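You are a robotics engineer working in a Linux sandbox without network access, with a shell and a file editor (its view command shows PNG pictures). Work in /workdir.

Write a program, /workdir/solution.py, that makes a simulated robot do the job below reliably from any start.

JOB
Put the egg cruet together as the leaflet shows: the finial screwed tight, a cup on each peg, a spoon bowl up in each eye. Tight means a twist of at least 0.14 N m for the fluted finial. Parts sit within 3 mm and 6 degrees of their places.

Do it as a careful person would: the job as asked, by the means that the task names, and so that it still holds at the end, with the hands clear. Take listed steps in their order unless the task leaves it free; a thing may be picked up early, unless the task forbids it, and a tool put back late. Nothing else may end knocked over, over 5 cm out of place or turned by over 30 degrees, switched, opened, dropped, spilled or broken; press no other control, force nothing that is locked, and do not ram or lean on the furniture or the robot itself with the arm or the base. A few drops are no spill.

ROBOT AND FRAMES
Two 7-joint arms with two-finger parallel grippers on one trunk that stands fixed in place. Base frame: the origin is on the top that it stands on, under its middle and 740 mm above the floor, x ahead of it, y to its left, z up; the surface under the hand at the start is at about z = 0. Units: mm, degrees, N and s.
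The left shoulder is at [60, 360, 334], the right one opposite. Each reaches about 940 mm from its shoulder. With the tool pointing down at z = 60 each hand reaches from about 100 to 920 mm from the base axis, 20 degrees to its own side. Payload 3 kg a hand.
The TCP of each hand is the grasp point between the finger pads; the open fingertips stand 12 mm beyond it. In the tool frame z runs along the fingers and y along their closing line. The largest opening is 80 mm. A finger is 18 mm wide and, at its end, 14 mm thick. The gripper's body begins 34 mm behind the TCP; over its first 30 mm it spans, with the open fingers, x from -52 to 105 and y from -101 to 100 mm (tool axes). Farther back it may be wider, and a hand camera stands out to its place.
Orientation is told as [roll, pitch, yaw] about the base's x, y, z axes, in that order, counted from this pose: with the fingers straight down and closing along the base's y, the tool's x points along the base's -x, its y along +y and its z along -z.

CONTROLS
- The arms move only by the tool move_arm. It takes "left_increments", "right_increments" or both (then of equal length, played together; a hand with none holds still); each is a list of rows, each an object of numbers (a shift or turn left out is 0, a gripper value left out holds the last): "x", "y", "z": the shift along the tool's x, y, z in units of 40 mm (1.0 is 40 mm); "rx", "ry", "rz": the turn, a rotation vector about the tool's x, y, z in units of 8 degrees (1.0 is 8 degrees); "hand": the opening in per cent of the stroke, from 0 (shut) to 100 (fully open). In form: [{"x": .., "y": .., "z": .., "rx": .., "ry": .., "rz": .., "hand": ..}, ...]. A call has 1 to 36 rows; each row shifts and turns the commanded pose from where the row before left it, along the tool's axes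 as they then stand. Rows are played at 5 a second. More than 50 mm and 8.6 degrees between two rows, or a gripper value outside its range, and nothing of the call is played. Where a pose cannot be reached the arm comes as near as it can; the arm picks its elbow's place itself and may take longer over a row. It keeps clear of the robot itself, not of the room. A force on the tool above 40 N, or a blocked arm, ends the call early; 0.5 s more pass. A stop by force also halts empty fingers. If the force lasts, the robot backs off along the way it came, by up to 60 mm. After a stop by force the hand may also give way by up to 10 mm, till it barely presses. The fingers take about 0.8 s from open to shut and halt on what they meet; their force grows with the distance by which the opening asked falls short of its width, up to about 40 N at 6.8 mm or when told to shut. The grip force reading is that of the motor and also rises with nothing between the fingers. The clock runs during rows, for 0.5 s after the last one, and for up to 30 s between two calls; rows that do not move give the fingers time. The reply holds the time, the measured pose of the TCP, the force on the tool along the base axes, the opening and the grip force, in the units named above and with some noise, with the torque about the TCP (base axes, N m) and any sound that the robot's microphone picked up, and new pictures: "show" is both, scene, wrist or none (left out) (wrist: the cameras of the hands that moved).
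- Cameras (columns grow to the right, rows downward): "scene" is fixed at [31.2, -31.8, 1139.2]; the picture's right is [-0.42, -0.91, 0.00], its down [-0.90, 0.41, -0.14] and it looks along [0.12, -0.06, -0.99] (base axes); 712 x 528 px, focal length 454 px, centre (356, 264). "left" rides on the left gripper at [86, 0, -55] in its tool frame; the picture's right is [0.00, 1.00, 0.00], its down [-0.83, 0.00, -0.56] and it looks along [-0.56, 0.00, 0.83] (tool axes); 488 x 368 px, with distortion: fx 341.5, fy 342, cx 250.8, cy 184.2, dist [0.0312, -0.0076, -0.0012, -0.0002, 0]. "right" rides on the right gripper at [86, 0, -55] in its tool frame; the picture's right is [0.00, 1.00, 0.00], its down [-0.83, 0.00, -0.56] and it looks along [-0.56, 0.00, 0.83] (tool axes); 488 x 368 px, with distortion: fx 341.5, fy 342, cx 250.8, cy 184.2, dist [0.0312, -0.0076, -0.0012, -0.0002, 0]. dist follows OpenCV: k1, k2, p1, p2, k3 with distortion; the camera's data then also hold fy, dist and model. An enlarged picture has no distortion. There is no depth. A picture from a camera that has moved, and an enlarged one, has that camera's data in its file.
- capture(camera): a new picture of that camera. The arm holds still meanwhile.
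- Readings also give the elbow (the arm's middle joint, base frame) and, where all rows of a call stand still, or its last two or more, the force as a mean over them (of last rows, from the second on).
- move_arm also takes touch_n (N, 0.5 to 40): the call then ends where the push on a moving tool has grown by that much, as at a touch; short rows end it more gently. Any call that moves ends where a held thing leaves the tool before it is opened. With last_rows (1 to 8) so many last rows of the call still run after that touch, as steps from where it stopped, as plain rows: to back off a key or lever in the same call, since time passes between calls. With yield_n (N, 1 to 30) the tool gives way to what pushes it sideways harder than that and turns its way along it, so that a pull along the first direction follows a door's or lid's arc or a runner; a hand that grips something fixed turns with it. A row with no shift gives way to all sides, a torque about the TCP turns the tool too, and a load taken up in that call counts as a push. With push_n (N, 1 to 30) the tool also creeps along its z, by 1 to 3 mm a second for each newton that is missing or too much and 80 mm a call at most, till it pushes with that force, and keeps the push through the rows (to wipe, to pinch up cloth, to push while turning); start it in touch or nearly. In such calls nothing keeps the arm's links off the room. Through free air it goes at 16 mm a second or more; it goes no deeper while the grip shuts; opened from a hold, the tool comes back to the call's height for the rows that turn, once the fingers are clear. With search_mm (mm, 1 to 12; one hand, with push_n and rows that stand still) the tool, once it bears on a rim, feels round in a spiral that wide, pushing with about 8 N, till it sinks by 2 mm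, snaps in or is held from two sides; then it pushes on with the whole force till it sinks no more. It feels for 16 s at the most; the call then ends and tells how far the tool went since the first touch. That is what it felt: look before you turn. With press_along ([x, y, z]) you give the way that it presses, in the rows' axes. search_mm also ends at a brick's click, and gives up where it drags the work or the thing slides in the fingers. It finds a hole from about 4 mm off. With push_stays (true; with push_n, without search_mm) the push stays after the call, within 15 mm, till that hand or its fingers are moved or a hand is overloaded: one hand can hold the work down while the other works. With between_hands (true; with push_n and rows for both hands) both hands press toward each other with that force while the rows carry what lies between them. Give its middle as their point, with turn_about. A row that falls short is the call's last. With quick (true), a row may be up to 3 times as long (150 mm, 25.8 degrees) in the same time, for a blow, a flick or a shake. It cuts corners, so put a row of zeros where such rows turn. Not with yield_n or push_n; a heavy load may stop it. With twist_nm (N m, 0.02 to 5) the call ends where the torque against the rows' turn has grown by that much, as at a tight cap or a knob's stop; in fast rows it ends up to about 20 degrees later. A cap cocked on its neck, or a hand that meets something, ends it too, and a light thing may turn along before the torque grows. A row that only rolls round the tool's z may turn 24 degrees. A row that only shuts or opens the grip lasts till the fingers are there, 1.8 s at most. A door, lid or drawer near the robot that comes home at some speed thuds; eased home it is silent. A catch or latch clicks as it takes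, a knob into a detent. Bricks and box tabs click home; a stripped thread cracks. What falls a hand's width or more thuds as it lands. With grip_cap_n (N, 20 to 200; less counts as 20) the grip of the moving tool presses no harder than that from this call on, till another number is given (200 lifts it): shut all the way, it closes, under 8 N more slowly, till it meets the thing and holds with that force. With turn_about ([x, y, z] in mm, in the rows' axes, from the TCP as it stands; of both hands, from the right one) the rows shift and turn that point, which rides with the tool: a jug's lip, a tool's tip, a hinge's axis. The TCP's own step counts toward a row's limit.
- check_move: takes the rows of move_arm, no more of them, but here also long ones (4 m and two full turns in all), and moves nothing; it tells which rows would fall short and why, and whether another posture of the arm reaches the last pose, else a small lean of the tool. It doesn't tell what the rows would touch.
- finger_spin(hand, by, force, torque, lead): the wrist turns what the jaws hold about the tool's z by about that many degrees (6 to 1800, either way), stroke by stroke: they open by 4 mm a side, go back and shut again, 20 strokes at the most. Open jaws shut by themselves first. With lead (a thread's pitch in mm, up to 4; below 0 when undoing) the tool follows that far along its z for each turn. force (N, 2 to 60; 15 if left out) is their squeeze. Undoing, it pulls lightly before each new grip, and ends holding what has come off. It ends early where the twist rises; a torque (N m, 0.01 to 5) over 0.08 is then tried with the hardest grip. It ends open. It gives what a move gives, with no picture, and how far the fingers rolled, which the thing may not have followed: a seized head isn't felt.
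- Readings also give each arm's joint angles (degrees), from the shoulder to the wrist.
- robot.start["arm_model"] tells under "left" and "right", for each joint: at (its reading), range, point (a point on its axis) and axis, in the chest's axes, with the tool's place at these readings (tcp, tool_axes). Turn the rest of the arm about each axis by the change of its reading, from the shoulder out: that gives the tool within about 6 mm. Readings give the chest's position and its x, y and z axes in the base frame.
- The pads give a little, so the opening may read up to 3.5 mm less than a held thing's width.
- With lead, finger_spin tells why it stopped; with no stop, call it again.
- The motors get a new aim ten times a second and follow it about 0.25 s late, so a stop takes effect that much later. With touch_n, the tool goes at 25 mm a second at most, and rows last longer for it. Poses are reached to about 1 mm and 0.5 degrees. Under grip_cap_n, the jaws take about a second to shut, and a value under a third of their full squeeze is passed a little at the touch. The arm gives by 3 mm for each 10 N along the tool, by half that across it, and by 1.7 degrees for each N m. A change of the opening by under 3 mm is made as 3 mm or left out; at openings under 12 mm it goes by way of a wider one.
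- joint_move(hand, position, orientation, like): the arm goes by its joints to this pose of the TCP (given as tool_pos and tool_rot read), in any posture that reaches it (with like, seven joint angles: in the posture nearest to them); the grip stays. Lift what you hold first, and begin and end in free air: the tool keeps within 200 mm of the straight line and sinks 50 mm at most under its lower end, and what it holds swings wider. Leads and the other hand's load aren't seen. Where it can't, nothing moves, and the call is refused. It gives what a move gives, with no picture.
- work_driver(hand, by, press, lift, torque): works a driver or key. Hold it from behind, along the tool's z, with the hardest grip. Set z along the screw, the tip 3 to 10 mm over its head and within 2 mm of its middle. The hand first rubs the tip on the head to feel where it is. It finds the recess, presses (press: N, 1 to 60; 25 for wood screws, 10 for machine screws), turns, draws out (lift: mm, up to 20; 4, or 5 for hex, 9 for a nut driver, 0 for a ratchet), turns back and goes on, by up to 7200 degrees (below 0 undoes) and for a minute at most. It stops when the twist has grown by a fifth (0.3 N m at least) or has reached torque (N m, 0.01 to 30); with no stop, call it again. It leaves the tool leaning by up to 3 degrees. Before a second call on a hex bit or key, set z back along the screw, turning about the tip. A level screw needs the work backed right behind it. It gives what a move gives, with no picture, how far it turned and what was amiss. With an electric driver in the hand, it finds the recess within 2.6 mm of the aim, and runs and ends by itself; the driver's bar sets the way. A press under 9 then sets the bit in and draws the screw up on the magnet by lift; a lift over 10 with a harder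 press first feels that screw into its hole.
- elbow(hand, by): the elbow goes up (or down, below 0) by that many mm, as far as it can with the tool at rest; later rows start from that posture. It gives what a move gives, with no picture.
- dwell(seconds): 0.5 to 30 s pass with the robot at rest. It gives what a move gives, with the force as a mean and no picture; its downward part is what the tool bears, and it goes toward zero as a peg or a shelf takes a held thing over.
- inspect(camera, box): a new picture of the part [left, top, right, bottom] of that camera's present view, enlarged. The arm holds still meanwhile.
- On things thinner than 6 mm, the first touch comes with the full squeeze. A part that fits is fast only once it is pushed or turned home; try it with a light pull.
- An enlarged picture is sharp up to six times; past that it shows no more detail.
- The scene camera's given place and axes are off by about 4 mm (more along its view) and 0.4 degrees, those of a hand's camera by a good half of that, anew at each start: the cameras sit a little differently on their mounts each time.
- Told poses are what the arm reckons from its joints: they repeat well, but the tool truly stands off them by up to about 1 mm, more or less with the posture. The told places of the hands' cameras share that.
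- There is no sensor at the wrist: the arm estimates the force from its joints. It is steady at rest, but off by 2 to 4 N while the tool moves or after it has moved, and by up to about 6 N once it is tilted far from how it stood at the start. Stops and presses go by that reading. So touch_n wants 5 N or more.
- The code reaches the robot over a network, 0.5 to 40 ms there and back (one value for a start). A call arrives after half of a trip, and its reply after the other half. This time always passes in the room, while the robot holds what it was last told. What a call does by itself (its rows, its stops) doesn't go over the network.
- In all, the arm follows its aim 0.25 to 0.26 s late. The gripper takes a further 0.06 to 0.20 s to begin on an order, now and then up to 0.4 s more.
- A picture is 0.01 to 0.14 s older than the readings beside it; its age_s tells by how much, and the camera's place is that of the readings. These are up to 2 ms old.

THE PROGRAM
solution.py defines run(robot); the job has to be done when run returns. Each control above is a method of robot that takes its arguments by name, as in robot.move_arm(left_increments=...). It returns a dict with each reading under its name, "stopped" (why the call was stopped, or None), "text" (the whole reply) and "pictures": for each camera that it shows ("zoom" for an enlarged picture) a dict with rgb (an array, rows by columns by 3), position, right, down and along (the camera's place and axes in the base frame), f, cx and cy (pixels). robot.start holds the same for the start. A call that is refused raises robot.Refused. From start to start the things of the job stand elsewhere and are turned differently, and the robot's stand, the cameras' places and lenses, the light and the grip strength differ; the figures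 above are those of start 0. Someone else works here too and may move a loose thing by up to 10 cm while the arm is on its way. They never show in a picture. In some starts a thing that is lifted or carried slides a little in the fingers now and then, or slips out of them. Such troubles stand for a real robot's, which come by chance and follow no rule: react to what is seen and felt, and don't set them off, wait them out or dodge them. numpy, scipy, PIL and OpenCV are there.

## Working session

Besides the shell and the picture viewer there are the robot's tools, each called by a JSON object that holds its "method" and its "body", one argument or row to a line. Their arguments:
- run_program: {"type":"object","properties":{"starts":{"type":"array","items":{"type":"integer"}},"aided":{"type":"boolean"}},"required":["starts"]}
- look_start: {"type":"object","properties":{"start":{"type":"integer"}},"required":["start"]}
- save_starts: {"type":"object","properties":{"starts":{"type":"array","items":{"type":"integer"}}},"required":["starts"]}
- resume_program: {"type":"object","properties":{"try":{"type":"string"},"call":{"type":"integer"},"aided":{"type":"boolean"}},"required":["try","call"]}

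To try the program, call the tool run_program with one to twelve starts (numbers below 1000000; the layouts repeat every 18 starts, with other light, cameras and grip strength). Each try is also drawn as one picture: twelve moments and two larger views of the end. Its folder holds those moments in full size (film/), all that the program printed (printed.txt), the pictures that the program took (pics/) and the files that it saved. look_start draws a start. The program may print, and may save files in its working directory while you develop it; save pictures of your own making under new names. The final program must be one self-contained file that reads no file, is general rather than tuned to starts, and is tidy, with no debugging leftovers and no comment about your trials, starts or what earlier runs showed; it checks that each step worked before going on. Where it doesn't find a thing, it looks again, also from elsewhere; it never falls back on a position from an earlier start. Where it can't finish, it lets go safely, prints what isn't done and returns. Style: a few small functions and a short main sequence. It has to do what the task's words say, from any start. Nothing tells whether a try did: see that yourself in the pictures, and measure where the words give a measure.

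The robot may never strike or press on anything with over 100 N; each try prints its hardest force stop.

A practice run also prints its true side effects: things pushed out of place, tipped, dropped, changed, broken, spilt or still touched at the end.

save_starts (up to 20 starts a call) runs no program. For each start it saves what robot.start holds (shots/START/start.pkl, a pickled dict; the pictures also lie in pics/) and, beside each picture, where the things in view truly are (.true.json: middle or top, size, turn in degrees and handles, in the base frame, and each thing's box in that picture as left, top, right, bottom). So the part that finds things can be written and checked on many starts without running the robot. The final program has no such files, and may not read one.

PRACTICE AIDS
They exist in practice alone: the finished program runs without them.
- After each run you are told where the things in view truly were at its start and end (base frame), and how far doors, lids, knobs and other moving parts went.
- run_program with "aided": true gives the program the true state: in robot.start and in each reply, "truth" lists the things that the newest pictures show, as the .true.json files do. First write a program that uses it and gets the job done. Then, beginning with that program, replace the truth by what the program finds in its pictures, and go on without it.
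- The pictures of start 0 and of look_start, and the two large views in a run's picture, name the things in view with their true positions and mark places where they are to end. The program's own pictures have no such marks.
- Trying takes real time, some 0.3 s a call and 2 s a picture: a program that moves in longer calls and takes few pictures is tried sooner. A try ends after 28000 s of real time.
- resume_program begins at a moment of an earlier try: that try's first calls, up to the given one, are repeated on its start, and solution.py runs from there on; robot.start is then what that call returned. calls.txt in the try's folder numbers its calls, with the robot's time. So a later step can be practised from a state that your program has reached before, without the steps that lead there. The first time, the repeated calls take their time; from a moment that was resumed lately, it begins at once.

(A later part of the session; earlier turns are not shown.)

```bash
cd /workdir && cat src/f_arm.py src/g_scene.py
```

```text
# ---------------------------------------------------------------- the robot's body

DOWN = turn("y", 180)
FINGER = np.array([[(-9, 0, -6), (9, 14.5, 12)], [(-10, 8, -14), (10, 21, -6)], [(-10.5, 11, -34), (10.5, 26, -14)]])
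PALM = np.array([[(-19, -104, -115), (19, 100, -34)], [(-26, -45, -110), (26, 45, -65)],
                 [(-52, -15, -82), (-29, 15, -46)], [(-36, -105, -150), (36, 88, -110)]])
TOOL_RODS = np.array([[(28, 0, -93), (80, 0, -73)], [(90, 0, -66), (90, 1, -66)], [(0, 0, -135), (0, 0, -220)]])
TOOL_RADII = np.array([7, 18, 50])
LINK_RADII = np.array([80, 65, 72, 72, 62, 50, 55])
POST_RODS, POST_RADII = np.array([[(0, 0, 0), (0, 0, 700)], [(0, 0, 90), (40, 0, 90)]]), np.array([50, 45])
PALM_RODS, PALM_RADII = np.array([[(0, -82, -56), (0, 80, -56)], [(0, -80, -125), (0, 60, -125)]]), np.array([24, 35])


def finger_boxes(gap):
    boxes = FINGER + [0, gap / 2, 0]
    return np.concatenate([boxes, np.sort(boxes * [1, -1, 1], axis=1)])


def corners(boxes):
    return np.stack([boxes[:, [i, j, k], [0, 1, 2]] for i in (0, 1) for j in (0, 1) for k in (0, 1)], 1)


def box_distance(points, boxes):
    beyond = np.maximum(boxes[:, 0] - points[:, None], points[:, None] - boxes[:, 1])
    return (np.linalg.norm(np.maximum(beyond, 0), axis=2) + np.minimum(beyond.max(2), 0)).min(initial=1e3)


def rod_distance(points, rods, radii, point_radii=0.0):
    """The least gap between balls at the points and capsules round the rods."""
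    along, offset = rods[:, 1] - rods[:, 0], points[:, None] - rods[:, 0]
    share = np.clip((offset * along).sum(2) / (along * along).sum(1), 0, 1)
    gaps = np.linalg.norm(offset - share[..., None] * along, axis=2) - radii - np.reshape(point_radii, (-1, 1))
    return gaps.min(initial=1e3)


def beads(rods, radii):
    """Capsules as rows of balls."""
    shares = np.linspace(0, 1, 7)[:, None, None]
    return (rods[:, 0] + shares * (rods[:, 1] - rods[:, 0])).reshape(-1, 3), np.tile(radii, 7)


class Chain:
    """One arm's kinematics, for many sets of joint angles (radians) at once."""

    def __init__(self, model, chest):
        self.zero, (self.low, self.high) = np.radians(model["at"]), np.radians(model["range"]).T
        self.points = apply(chest, model["point"])
        self.axes = unit(np.array(model["axis"]) @ chest[:3, :3].T)
        self.tool = chest @ pose(model["tcp"], Rotation.from_matrix(np.array(model["tool_axes"]).T).as_matrix())
        self.shoulder = self.points[0]

    def forward(self, angles):
        """The tool's frames, and the joints' points and axes."""
        angles = np.atleast_2d(angles)
        frames, points, axes = np.tile(np.eye(4), (len(angles), 1, 1)), [], []
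        for point, axis, angle in zip(self.points, self.axes, (angles - self.zero).T):
            points.append(frames[:, :3, :3] @ point + frames[:, :3, 3])
            axes.append(frames[:, :3, :3] @ axis)
            cross, joint = np.cross(np.eye(3), axis), np.tile(np.eye(4), (len(angles), 1, 1))
            joint[:, :3, :3] += np.sin(angle)[:, None, None] * cross + (1 - np.cos(angle))[:, None, None] * (cross @ cross)
            joint[:, :3, 3] = point - joint[:, :3, :3] @ point
            frames = frames @ joint
        return frames @ self.tool, np.stack(points, 1), np.stack(axes, 1)

    def follow(self, angles, targets, rounds=12, tidy=0.0):
        """Joint angles that reach the targets from these angles, and by how much (mm) each misses."""
        angles = np.array(np.broadcast_to(angles, (len(targets), 7)))
        for round_ in range(rounds):
            tools, points, axes = self.forward(angles)
            turns = Rotation.from_matrix(targets[:, :3, :3] @ tools[:, :3, :3].transpose(0, 2, 1)).as_rotvec()
            errors = np.hstack([(targets[:, :3, 3] - tools[:, :3, 3]) / 300, turns])
            slopes = np.concatenate([np.cross(axes, tools[:, None, :3, 3] - points) / 300, axes], 2)
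            solver = slopes @ np.linalg.inv(slopes.transpose(0, 2, 1) @ slopes + 1e-3 * np.eye(6))
            wish = np.maximum(self.low + 0.4 - angles, 0) - np.maximum(angles - self.high + 0.4, 0)
            wish = (wish - 0.3 * angles * [0, 0, 1, 0, 0, 0, 0]) * tidy * (round_ < rounds - 5)
            steps = wish + np.einsum("nij,nj->ni", solver, errors - np.einsum("nij,ni->nj", slopes, wish))
            angles = np.clip(angles + steps / np.maximum(np.abs(steps).max(1, keepdims=True) / 0.4, 1), self.low, self.high)
        return angles, 300 * np.linalg.norm(errors, axis=1)

    def strain(self, angles, misses):
        """A cost that grows toward the joints' ends, with a wrist or arm stretched straight, and with a miss."""
        margins = np.degrees(np.minimum(angles - self.low, self.high - angles))
        bends = np.degrees(np.abs(angles[:, [3, 5]])) - [35, -10]
        cost = (np.maximum(28 - margins, 0) ** 2).sum(1) / 150 + (np.maximum(25 - bends, 0) ** 2).sum(1) / 150
        cost += 0.3 * (angles[:, [2, 4]] ** 2).sum(1)
        return np.where((misses < 2) & (margins.min(1) > 6) & (bends[:, 0] > 0), cost, np.inf)

    def postures(self, targets):
        """The easiest elbow-up joint angles for each target, and their strain."""
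        wrists = targets[:, :3, 3] - 200 * targets[:, :3, 2] - self.shoulder
        seeds = np.zeros((3, len(targets), 7)) + [0, 0, 0, 2.2, 0, 0.9, 0]
        seeds[..., 0] = np.arctan2(wrists[:, 1], wrists[:, 0]) * self.axes[0, 2]
        seeds[..., 6] = (self.low[6] + self.high[6]) / 2 + np.array([[-2], [0], [2]])
        angles, misses = self.follow(seeds.reshape(-1, 7), np.tile(targets, (3, 1, 1)), 30, 1.0)
        costs = self.strain(angles, misses).reshape(3, -1)
        return angles.reshape(3, -1, 7)[costs.argmin(0), np.arange(len(targets))], costs.min(0)

    def links(self, angles):
        """Rods for the base, shoulder, upper arm, elbow, forearm and the two parts of the wrist."""
        _, (p,), (a,) = self.forward(angles)
        return np.array([(p[0] * [1, 1, 0], p[0]), (p[1] - 65 * a[1], p[1] + 65 * a[1]), (p[1], p[2]),
                         (p[3] - 45 * a[3], p[3] + 45 * a[3]), (p[3], p[4]), (p[4] - 75 * a[5], p[4] + 75 * a[5]),
                         (p[4], p[6])])


class Hand:
    """One arm with its gripper and camera."""

    def __init__(self, robot, side):
        self.robot, self.side, self.mount_error, self.refused = robot, side, np.eye(4), []
        self.held, self.hold, self.held_by = None, np.eye(4), None
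        chest = pose(robot.start["chest position"], np.array(robot.start["chest axes"], float).T)
        self.chain = Chain(robot.start["arm_model"][side], chest)
        self.read(robot.start)
        self.aim, self.wide = self.tool, View(robot.start["pictures"][side])
        self.mount = inverse(self.tool) @ self.wide.told
        outward = np.sign(self.chain.shoulder[1])
        self.parking = shift(480, 600 * outward, 520) @ turn("z", 30 * outward) @ DOWN
        other = Chain(robot.start["arm_model"]["left" if side == "right" else "right"], chest)
        parked = other.postures((shift(480, -600 * outward, 520) @ turn("z", -30 * outward) @ DOWN)[None])[0][0]
        self.others = np.vstack([POST_RODS, other.links(parked)]), np.r_[POST_RADII, LINK_RADII]

    def read(self, reply):
        self.reply = reply
        self.tool = shift(*reply[self.side + "_tool_pos"]) @ turn("xyz", reply[self.side + "_tool_rot"]) @ DOWN
        self.angles = np.radians(reply[self.side + "_joint angles"])
        self.gap = reply[self.side + "_finger_gap"]

    def rows(self, targets, stride, swing):
        """Rows that lead from the present aim through the targets in steps of at most stride mm and swing degrees."""
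        rows, current = [], self.aim
        for target in targets:
            change = untwist(inverse(current) @ target)
            count = int(np.ceil(max(np.linalg.norm(change[:3]) / stride, np.linalg.norm(change[3:]) / swing, 1e-3)))
            stops = [current @ twist(change * k / count) for k in range(count + 1)]
            steps = [untwist(inverse(a) @ b) / [40, 40, 40, 8, 8, 8] for a, b in zip(stops, stops[1:])]
            rows += [dict(zip(("x", "y", "z", "rx", "ry", "rz"), map(float, step))) for step in steps]
            current = target
        return rows

    def can_reach(self, *targets):
        reply = self.robot.check_move(**{self.side + "_increments": self.rows(targets, 150, 45)[:36]})
        return "fall short" not in reply["text"]

    def move(self, *targets, stride=40, swing=8, gap=None, rest=2, **options):
        """Go through the targets; tells whether the hand came to the last one without a stop."""
        rows = self.rows(targets, stride, swing) + [{} for _ in range(rest)]
        if gap is not None:
            rows[0]["hand"] = float(np.clip(gap / 0.8, 0, 100))
        for first in range(0, len(rows), 36):
            self.read(self.robot.move_arm(**{self.side + "_increments": rows[first:first + 36]}, **options))
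            if self.reply["stopped"] or "out of reach" in self.reply["text"]:
                self.aim = self.tool
                return False
        self.aim = targets[-1] if apart(self.tool, targets[-1]) < 1.5 else self.tool
        return True

    def go(self, *targets, **options):
        if not self.move(*targets, **options) and apart(self.tool, targets[-1]) > 3:
            raise Trouble(f"the {self.side} hand did not get through: {self.reply['stopped'] or 'out of reach'}")

    def settle(self, target, tolerance=0.4):
        """Go to the target and take out what the readings show to be left."""
        self.go(target, stride=20, rest=3)
        for _ in range(2):
            error = untwist(inverse(self.tool) @ target)
            if np.linalg.norm(error[:3]) < tolerance and np.linalg.norm(error[3:]) < 0.35:
                break
            self.go(target @ twist(0.8 * error), rest=3)
            self.aim = target

    def grip(self, gap, force=40):
        rows = [{"hand": float(np.clip(gap / 0.8, 0, 100))}, {}]
        self.read(self.robot.move_arm(**{self.side + "_increments": rows}, grip_cap_n=force))

    def swing_to(self, target, angles):
        """Go by the joints; both ends must be high in free air."""
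        rotation = Rotation.from_matrix((target @ DOWN)[:3, :3]).as_euler("xyz", degrees=True)
        self.read(self.robot.joint_move(hand=self.side, position=target[:3, 3].tolist(), orientation=rotation.tolist(),
                                        like=np.degrees(angles).tolist()))
        self.aim = target if apart(self.tool, target) < 1.5 else self.tool

    def body(self):
        """Rods and radii for the whole arm and hand as they stand."""
        rods = [self.chain.links(self.angles), apply(self.tool, TOOL_RODS), apply(self.tool, PALM_RODS)]
        return np.vstack(rods), np.r_[LINK_RADII, TOOL_RADII, PALM_RADII]

    def round_robot(self, tool, angles):
        """The least gap to the post, to its own base and to the other arm when that is parked."""
        links = self.chain.links(angles)
        arm, arm_radii = beads(links[3:], LINK_RADII[3:])
        hand, hand_radii = beads(apply(tool, np.vstack([TOOL_RODS, PALM_RODS])), np.r_[TOOL_RADII, PALM_RADII])
        return min(rod_distance(arm, *self.others, arm_radii), rod_distance(hand, *self.others, hand_radii),
                   rod_distance(hand, links[:3], LINK_RADII[:3], hand_radii))

    def camera_at(self, tool):
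        return tool @ self.mount @ self.mount_error

    def look(self, points=None, margin=0.0):
        """A picture: the whole view, or enlarged to the points with a margin (mm) round them."""
        if points is None:
            picture = self.robot.capture(camera=self.side)["pictures"][self.side]
        else:
            self.wide.camera = self.camera_at(self.tool)
            pixels, pad = self.wide.project(points), margin * self.wide.scale(points.mean(0))
            low, high = np.clip([pixels.min(0) - pad, pixels.max(0) + pad], 0, self.wide.size)
            half = self.wide.size / 2 * np.clip(((high - low) / self.wide.size).max(), 1 / 6, 1)
            middle = np.clip((low + high) / 2, half, self.wide.size - half)
            box = np.round(np.r_[middle - half, middle + half]).astype(int).tolist()
            picture = self.robot.inspect(camera=self.side, box=box)["pictures"]["zoom"]
        view = View(picture, self.mount_error)
        view.tool = view.told @ inverse(self.mount)
        for box in corners(finger_boxes(self.gap)):
            view.block(apply(view.tool, box), 0.7 * view.scale(view.tool[:3, 3]))
        return view


# ---------------------------------------------------------------- what stands where

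class Thing:
    def __init__(self, kind, frame):
        self.kind, self.frame, self.shape, self.seat = kind, frame, SHAPES[kind], None

    @property
    def middle(self):
        return apply(self.frame, self.shape.height / 2 * UP)

    @property
    def lies(self):
        return 30 < lean(self.frame) < 150


class Scene:
    """The things that were seen, and the room that they leave for an arm."""

    def __init__(self):
        self.things = []

    def all(self, *kinds):
        return [thing for thing in self.things if thing.kind in kinds]

    def loose(self, *kinds):
        return [thing for thing in self.all(*kinds) if thing.seat is None]

    def lacks_any(self):
        return any(len(self.all(kind)) < count for kind, count in COUNTS.items())

    def drop(self, *things):
        self.things = [thing for thing in self.things if thing not in things]

    def overlaps(self, new):
        """Whether a part would stand where a loose one is known to be."""
        return any(np.linalg.norm((old.middle - new.middle)[:2]) < 0.7 * (old.shape.radius + new.shape.radius)
                   for old in self.loose(*RESTING))

    def one(self, kind):
        return next(iter(self.all(kind)), None)

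    def floor(self, points, margin=0.0):
        """The height of the table or the board under the points."""
        if not self.one("board"):
            return np.full(np.shape(points)[:-1], BOARD_TOP)
        local = apply(inverse(self.one("board").frame), points)
        return BOARD_TOP * (np.abs(local[..., :2]) < np.add(BOARD_HALF, margin)).all(-1)

    def space(self, without=None):
        return Space(self, [thing for thing in self.things if thing is not without])


class Space:
    """Some things as a cloud of points."""
    NEAR = np.array([(-80, -130, -260), (135, 130, 40)])

    def __init__(self, scene, things):
        self.scene = scene
        self.cloud = np.vstack([-1e3 * UP] + [apply(thing.frame, thing.shape.skin) for thing in things])
        self.tall, self.tree = self.cloud[self.cloud[:, 2] > 50][::3], cKDTree(self.cloud)

    def round_hand(self, tool, gap):
        """The least gap to the hand; the fingertips may come nearer to things than its body."""
        local = apply(inverse(tool), self.cloud[np.abs(self.cloud[:, 1] - tool[1, 3]) < 280])
        local = local[((local > self.NEAR[0]) & (local < self.NEAR[1])).all(1)]
        fingers, body = apply(tool, corners(finger_boxes(gap))), apply(tool, corners(PALM))
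        ends = apply(tool, TOOL_RODS)
        return min(2 * box_distance(local, finger_boxes(gap)) + 1, box_distance(local, PALM),
                   rod_distance(local, TOOL_RODS, TOOL_RADII),
                   8 * (fingers[..., 2] - self.scene.floor(fingers, 1)).min(),
                   (body[..., 2] - self.scene.floor(body, 5)).min(),
                   (ends[..., 2] - self.scene.floor(ends, 15) - TOOL_RADII[:, None]).min())

    def round_arm(self, chain, angles):
        return rod_distance(self.tall, chain.links(angles)[2:], LINK_RADII[2:])

    def round_thing(self, shape, frame):
        return self.tree.query(apply(frame, shape.hull[::3]), distance_upper_bound=60)[0].min()
```

```bash
cd /workdir && cat src/h_plan.py src/i_find.py src/j_cell.py
```

```text
# ---------------------------------------------------------------- planning grasps and ways

class Grip:
    """A way to hold a part: the pads' middle and lowest height on it, its width, and the hand's tilts by preference."""

    def __init__(self, height, lowest, width, slack, tilts, sides=(0,)):
        self.height, self.lowest, self.tilts, self.sides = height, lowest, tilts, sides
        self.width, self.open = width, width + 2 * slack


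ANY_TILT = (45, 38, 52, 30, 15, 0, -15, -30, -38, -45, -52, 60, -60, 70, 80, -70)
GRIPS = {"rest": [Grip(26, DISH_FLOOR, 18.6, 6, (47, 52, 42))],
         "column": [Grip(22, 0, 22, 9, (52, 45, 60, 38, 70, 80))],
         "carrier": [Grip(10, 0, 38, 9, (0, 12, 24, -12))],
         "collar": [Grip(8, 0, 18.6, 9, ANY_TILT)],
         "finial": [Grip(21, 0, 25, 9, ANY_TILT)],
         "cup": [Grip(49, 0, 43, 8, ANY_TILT)],
         "spoon": [Grip(102, 0, 4.7, 9, (15, 30, 0, -15, -30), (90, 270)),
                   Grip(98, 0, 19.4, 6, (45, 38, 52, 30, 15, 0, -15, -30), (0, 180))]}
SPINS = {"carrier": range(0, 360, 60), "finial": range(0, 360, 30), "spoon": (0,)}
REVERSIBLE = ("column", "carrier", "collar")


class Stop:
    """A pose of the tool with its joint angles and its cost."""

    def __init__(self, tool=None, angles=None, cost=np.inf):
        self.tool, self.angles, self.cost = tool, angles, cost


def above(hand, stop, height):
    tool = raised(stop.tool, height)
    return Stop(tool, hand.chain.follow(stop.angles, tool[None], 20, 1.0)[0][0])


def stop_at(hand, tool):
    return Stop(tool, hand.chain.postures(tool[None])[0][0])


def crowding(gap):
    return max(12 - gap, 0) ** 2 / 25 if gap > 1 else np.inf


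def best_stop(hand, space, tools, gap, extra=0.0, heights=(0, 15, 35, 60, 100), bound=np.inf):
    """Of these poses, each come to from above, the one that leaves the most room and strains the arm least."""
    if bound <= 0:
        return Stop()
    tools = np.array(tools)
    angles, costs = hand.chain.postures(tools)
    costs, best = costs + extra, Stop(cost=bound)
    for refused in hand.refused:
        costs += 8 * np.exp(-np.square((tools - refused)[:, :3] @ [0, 0, -200, 1] / 60).sum(1))
        costs[np.abs(tools - refused).max((1, 2)) < 0.1] = np.inf
    for index in np.argsort(costs):
        if costs[index] >= best.cost:
            break
        cost = costs[index]
        for height in heights:
            if cost < best.cost:
                cost = max(cost, costs[index] + crowding(space.round_hand(raised(tools[index], height), gap)))
        if cost < best.cost:
            cost += crowding(space.round_arm(hand.chain, angles[index]) / 3)
            cost += 2 * crowding(hand.round_robot(tools[index], angles[index]) / 4)
        if cost < best.cost:
            best = Stop(tools[index], angles[index], cost)
    return best if best.tool is not None else Stop()


def alike(kind, frames):
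    """The frames with every turn that leaves a part of this kind as it was."""
    return [frame @ turn("z", spin) for frame in frames for spin in SPINS.get(kind, range(0, 360, 15))]


def grasps(thing, grip, tilt):
    """For each way to hold the thing with this tilt: its frame in the tool's, and the tool's poses that give that."""
    tips, flipped = np.array([(-9, 0, 12), (9, 0, 12)]), shift(z=thing.shape.height) @ turn("x", 180)
    for end in [np.eye(4), flipped][:1 + (thing.kind in REVERSIBLE)]:
        for side in grip.sides:
            grasp = shift(z=grip.height) @ turn("z", side) @ turn("y", tilt) @ DOWN @ shift(z=-3)
            frames = [frame for frame in alike(thing.kind, [thing.frame @ end])
                      if abs((frame @ grasp)[2, 1]) < 0.13 and (frame @ grasp)[2, 2] < -0.45]
            if frames and thing.lies:
                lift = apply(frames[0], grip.height * UP)[2] - 7.5 - apply(frames[0] @ grasp, tips)[:, 2].min()
                grasp = inverse(frames[0]) @ raised(frames[0] @ grasp, lift)
            if frames:
                grasp = raised(grasp, max(0, grip.lowest + 1.5 - apply(grasp, tips)[:, 2].min()))
                yield inverse(grasp), [frame @ grasp for frame in frames]


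class Plan:
    """Which hand takes a thing how, and where it lets go."""

    def __init__(self, thing=None, hand=None, grip=None, hold=None, pick=None, place=None, cost=np.inf):
        self.thing, self.hand, self.grip, self.hold = thing, hand, grip, hold
        self.pick, self.place, self.cost = pick, place, cost


def plan_place(space, hand, kind, grip, hold, goals, bound=np.inf):
    tools = [goal @ inverse(hold) for goal in alike(kind, goals)]
    return best_stop(hand, space, tools, grip.width + 6, bound=bound)


def plan_transfer(scene, hands, thing, goals, bound=np.inf):
    before, after, best = scene.space(), scene.space(without=thing), Plan(cost=bound)
    for grip in GRIPS[thing.kind]:
        tilts = sorted(grip.tilts, key=lambda tilt: abs(abs(tilt) - 64) + 10 * (tilt < 0)) if thing.lies else grip.tilts
        for rank, tilt in enumerate(tilts):
            for (hold, tools), hand in product(grasps(thing, grip, tilt), hands):
                cost = 0.15 * rank
                pick = best_stop(hand, before, tools, grip.open, bound=best.cost - cost)
                if pick.cost < np.inf:
                    place = plan_place(after, hand, thing.kind, grip, hold, goals, best.cost - cost - pick.cost)
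                    if place.cost < np.inf:
                        best = Plan(thing, hand, grip, hold, pick, place, cost + pick.cost + place.cost)
    return best


def viewpoint(space, hand, target, distance, slants=(0, 15, 30), sides=range(0, 360, 30), rolls=range(0, 360, 30)):
    """A stop whose camera looks at the target from that far, slanted from the vertical as little as may be."""
    choices = [(slant, side, roll) for slant in slants for side in (sides if slant else (0,)) for roll in rolls]
    tools = [shift(*target) @ turn("z", side) @ turn("y", slant) @ turn("z", roll - side - 90) @ shift(z=distance)
             @ turn("x", 180) @ inverse(hand.mount) for slant, side, roll in choices]
    extra = np.array([slants.index(slant) + 0.02 * rolls.index(roll) for slant, _, roll in choices])
    return best_stop(hand, space, tools, 100, extra, (0, 60))


def route(space, hand, start, end, lowest):
    """Tool poses and joint angles up from the start, across by the joints as low as there is room, and to the end."""
    best = -np.inf, None, None
    for height in np.arange(lowest, 450, 30):
        tops = np.array([raised(stop.tool, max(0, height - stop.tool[2, 3])) for stop in (start, end)])
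        ends = hand.chain.follow(np.array([start.angles, end.angles]), tops, 20, 1.0)[0]
        ends = np.clip(ends, hand.chain.low + 0.12, hand.chain.high - 0.12)
        angles = np.linspace(*ends, 3 + int(np.abs(ends[1] - ends[0]) @ [8, 8, 4, 8, 3, 3, 2]))
        tools = hand.chain.forward(angles)[0]
        room = min(space.round_hand(tool, hand.gap) for tool in tools)
        room = min(room, *(space.round_arm(hand.chain, step) for step in angles))
        room = min(room, *(hand.round_robot(*step) for step in zip(tools[1:-1], angles[1:-1])))
        if hand.held:
            room = min(room, *(space.round_thing(hand.held.shape, tool @ hand.hold) for tool in tools))
        best = max(best, (min(room, 18), tools, angles), key=lambda way: way[0])
        if room >= 18:
            break
    if best[0] < 5:
        raise Trouble(f"no free way for the {hand.side} hand")
    return best[1:]




# ---------------------------------------------------------------- finding things

RESTING = {"rest": (0,), "column": (0, 90), "carrier": (0,), "collar": (0, 90), "finial": (0, 90), "cup": (0, 83, 180)}
LEAST_SHARE = {"rest": 0.43, "column": 0.48, "carrier": 0.55, "collar": 0.6, "finial": 0.42, "cup": 0.55, "spoon": 0.5}
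LEAST_EVIDENCE = {"rest": 60, "column": 28, "carrier": 150, "collar": 35, "finial": 30, "cup": 80}
SEARCHED = np.add(BOARD_HALF, (170, 150))


def resting(kind, tilt):
    """The frame of a part that rests on z = 0 with that tilt and its middle over the origin."""
    frame = turn("y", tilt) @ shift(z=-SHAPES[kind].height / 2)
    return raised(frame, -apply(frame, SHAPES[kind].hull)[:, 2].min())


def hide(view, things, grow=2.0):
    """Disregard these things, with a margin (mm), in the view."""
    for thing in things:
        for piece in thing.shape.pieces:
            view.block(apply(thing.frame, piece), grow * view.scale(thing.middle))


def hide_surroundings(view, scene, hands):
    """Disregard the robot, the board's corners, the stand, the leaflet and what lies far from the board."""
    for foot, radius in [((0, 0, 0), 68)] + [(hand.chain.shoulder * [1, 1, 0], 92) for hand in hands]:
        view.block(np.vstack([foot + (radius - 0.05 * z) * ring(radius, 20) + z * UP for z in range(0, 350, 40)]))
    board = scene.one("board").frame
    for x, y in product((-1, 1), repeat=2):
        view.block(apply(board, 12 * ring(12, 10) + (x * BOARD_HALF[0], y * BOARD_HALF[1], -4)))
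    for side, axis in product((-1, 1), range(2)):
        beyond = lattice((1500, 1500, 0, 0, 0, 0), [50] * 6)[:, :3]
        beyond[:, axis] = side * (np.abs(beyond[:, axis]) + SEARCHED[axis])
        view.block(apply(board, beyond))
    hide(view, scene.all("board", "stand", "leaflet"), 5)


def refit(views, thing, span, step=0.8):
    """Fit a loose part anew within the span (mm) of where it was thought to be."""
    pivot = shift(*thing.middle) @ turn("z", heading(thing.frame[:, 2]) * thing.lies)
    swing = 8 if thing.lies or thing.kind in SPINS else 0
    slack = (30, 30, 0.3, 0, 3, 20) if thing.lies else (30, 30, 0.1, 0, 0, 3 * swing)
    return locate(views, thing.shape, thing.frame, pivot, (span, span, 0, 0, 0, swing), slack, step, 2)


def right_tone(view, thing):
    """Whether the black collar looks dark, and the cream column light."""
    columns, rows = np.clip(view.project(apply(thing.frame, thing.shape.skin)), 0, view.size - 1).astype(int).T
    tone = np.median(view.rgb[rows, columns].max(1)) / np.median(view.rgb.max(2))
    return {"collar": tone < 0.85, "column": tone > 0.85}.get(thing.kind, True)


def identify(view, scene, point, span=30):
    """The part, in any way that it can rest, that best explains the edges near the point; or None."""
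    twists, guesses = lattice((span, span, 0, 0, 0, 0), [2] * 6), []
    pivot = shift(*point[:2], scene.floor(point))
    for kind, tilt in [(kind, tilt) for kind in RESTING for tilt in RESTING[kind]]:
        yaws = range(0, 360, 12) if tilt % 180 else range(0, SPINS[kind][1], 6) if kind in SPINS else (0,)
        frames = [pivot @ turn("z", yaw) @ resting(kind, tilt) for yaw in yaws]
        scores = np.array([rough_scores(view, SHAPES[kind], frame, pivot, twists, 1.5) for frame in frames])
        which, where = np.unravel_index(scores.argmax(), scores.shape)
        guesses.append((scores.max(), Thing(kind, twist(twists[where]) @ frames[which])))
    best, most = None, 0
    for _, thing in sorted(guesses, key=lambda guess: -guess[0])[:6]:
        height = thing.middle[2] + scene.floor(thing.middle) - pivot[2, 3]
        thing.frame = shift(*view.ground(view.project(thing.middle), height) - thing.middle) @ thing.frame
        fit = refit([view], thing, 2.5)
        thing.frame = fit.frame
        if (fit.evidence > max(most, LEAST_EVIDENCE[thing.kind]) and fit.share > LEAST_SHARE[thing.kind]
                and fit.shown > 0.6 and right_tone(view, thing) and not scene.overlaps(thing)):
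            best, most = thing, fit.evidence
    return best


# ---------------------------------------------------------------- moving about and looking

class Cell:
    """The two hands and the scene that they work in; one hand is parked while the other works."""

    def __init__(self, robot):
        self.robot, self.scene = robot, Scene()
        self.hands = [Hand(robot, side) for side in ("left", "right")]
        self.active = self.hands[1]

    def traverse(self, hand, stop, lowest):
        tools, angles = route(self.scene.space(hand.held), hand, Stop(hand.tool, hand.angles), stop, lowest)
        hand.go(*tools, rest=0)
        if not hand.held and np.abs(hand.angles - angles[-1]).max() > 0.35:
            with suppress(self.robot.Refused):
                hand.swing_to(tools[-1], angles[-1])
        hand.go(stop.tool, rest=3)

    def park(self, hand):
        if apart(hand.tool, hand.parking) > 20:
            self.traverse(hand, stop_at(hand, hand.parking), 380)

    def travel(self, hand, stop, lowest=240):
        self.park(self.hands[hand is self.hands[0]])
        self.active = hand
        self.traverse(hand, stop, lowest)

    def go_and_view(self, point, distance, **options):
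        """Bring a camera, that of the working hand if it can, to look at the point; gives its hand."""
        for hand in sorted(self.hands, key=lambda hand: hand is not self.active):
            stop = viewpoint(self.scene.space(), hand, point, distance, **options)
            if stop.cost < 3:
                self.travel(hand, stop, 240 if self.scene.one("leaflet") else 380)
                return hand
        raise Trouble("there is no place to look from")

    def find_stand(self):
        """Find the stand and the board that it stands on."""
        for y in (0, -250, 250):
            view, guess = self.go_and_view((350, y, 0), 520, rolls=(0, 180)).look(), shift(350, y, BOARD_TOP)
            fit = locate([view], SHAPES["stand"], guess, guess, (160, 280, 0, 0, 0, 0), (50, 50, 15, 0, 0, 0), 4, 8)
            board = locate([view], SHAPES["board"], fit.frame, fit.frame, (0, 0, 0, 0, 0, 30), (1, 1, 1, 0, 0, 20), 4)
            if fit.share > 0.42 and board.share > 0.42:
                frame = shift(*fit.frame[:2, 3], BOARD_TOP) @ turn("z", heading(board.frame[:, 0]))
                self.scene.things += [Thing("stand", frame), Thing("board", frame)]
                return
        raise Trouble("the stand was not found")

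    def set_up_camera(self, hand):
        """Learn how the hand's camera sits, from views of the stand; gives the stand's frame as this arm sees it."""
        stand, views = self.scene.one("stand").frame, []
        for side, height in ((-100, 285), (0, 185), (100, 235), (-50, 210), (50, 260)):
            side = side * np.sign(hand.chain.shoulder[1]) + heading(stand[:3, 3] - hand.chain.shoulder)
            tool = shift(*stand[:2, 3], height) @ turn("z", side) @ shift(x=-15) @ turn("y", 12) @ DOWN
            self.travel(hand, stop_at(hand, tool), 240 if views else 380)
            views.append(hand.look())
            if len(views) >= 3:
                with suppress(Trouble):
                    hand.mount_error, stand = calibrate(views, stand)
                    return stand
        raise Trouble(f"the {hand.side} camera could not be set up")

    def find_leaflet(self):
        """The leaflet stands behind the board, in the arms' way."""
        board, views = self.scene.one("board"), []
        guess = board.frame @ shift(BOARD_HALF[0] + 70, 0, -BOARD_TOP)
        for y in (-130, 130, 0, 260, -260):
            views.append(self.go_and_view(apply(guess, (-90, y, 0)), 520, rolls=(180, 0, 150, 210)).look())
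            views[-1].block(apply(board.frame, board.shape.hull), 3)
            fit = locate(views, SHAPES["leaflet"], guess, guess, (70, 150, 0, 0, 0, 20), (50, 50, 0, 0, 0.3, 10), 6, 6)
            if fit.share > 0.65 and len(views) > 1:
                self.scene.things.append(Thing("leaflet", fit.frame))
                return
        raise Trouble("the leaflet was not found")

    def set_up(self):
        self.find_stand()
        frame = np.mean([self.set_up_camera(hand) for hand in self.hands[::-1]], axis=0)
        self.scene.one("stand").frame = self.scene.one("board").frame = frame
        self.scene.things += [Thing("spoon", frame @ hole) for hole in RACK_HOLES]
        self.find_leaflet()
        self.survey()

    def survey(self, round_=0):
        """Look the whole table over; later rounds look from other places and more keenly."""
        offset = np.array([(0, 0), (50, -150), (-50, 110)][round_ % 3])
        for place in ((100, -280), (-150, -280), (-150, 60), (-150, 400), (100, 400), (100, 60)):
            with suppress(Trouble):
                self.look_over(apply(self.scene.one("board").frame, (*place + offset, 0)), 0.055 if round_ else 0.08)

    def look_over(self, point, contrast=0.08):
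        """Bring the scene up to date round the point: forget the parts that are gone, and enter new ones."""
        hand, scene = self.go_and_view(point, 420, rolls=(0, 180, 30, -30, 150, 210, 90, -90)), self.scene
        view, loose = hand.look(), scene.loose(*RESTING)
        hide_surroundings(view, scene, self.hands)
        hide(view, [thing for thing in scene.things if thing not in loose])
        for thing in sorted(loose, key=lambda thing: -thing.middle[2]):
            fit = Fit([view], thing.shape, thing.frame, 2.0)
            if fit.shown > 0.5 and fit.share < 0.4:
                scene.drop(thing)
            else:
                hide(view, [thing], 3)
        for _ in range(16):
            pixel, busy = view.busiest(8 * view.scale(point), contrast)
            if busy < (0.12 if scene.lacks_any() else 0.35):
                break
            spot = view.ground(pixel, 25)
            zoom = hand.look(spot[None], 60)
            hide_surroundings(zoom, scene, self.hands)
            hide(zoom, scene.things, 0.5)
            view.block(spot + 18 * ring(18, 5))
            if thing := identify(zoom, scene, spot):
                scene.things.append(thing)
                hide(view, [thing], 3)

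    def close_up(self, hand, thing, margin):
        """An enlarged view of the thing, without what stands before it."""
        view = hand.look(apply(thing.frame, thing.shape.hull), margin)
        reach = np.linalg.norm(thing.middle - view.eye) - 15
        hide(view, [other for other in self.scene.all(*GRIPS) if np.linalg.norm(other.middle - view.eye) < reach], 0.5)
        return view
```

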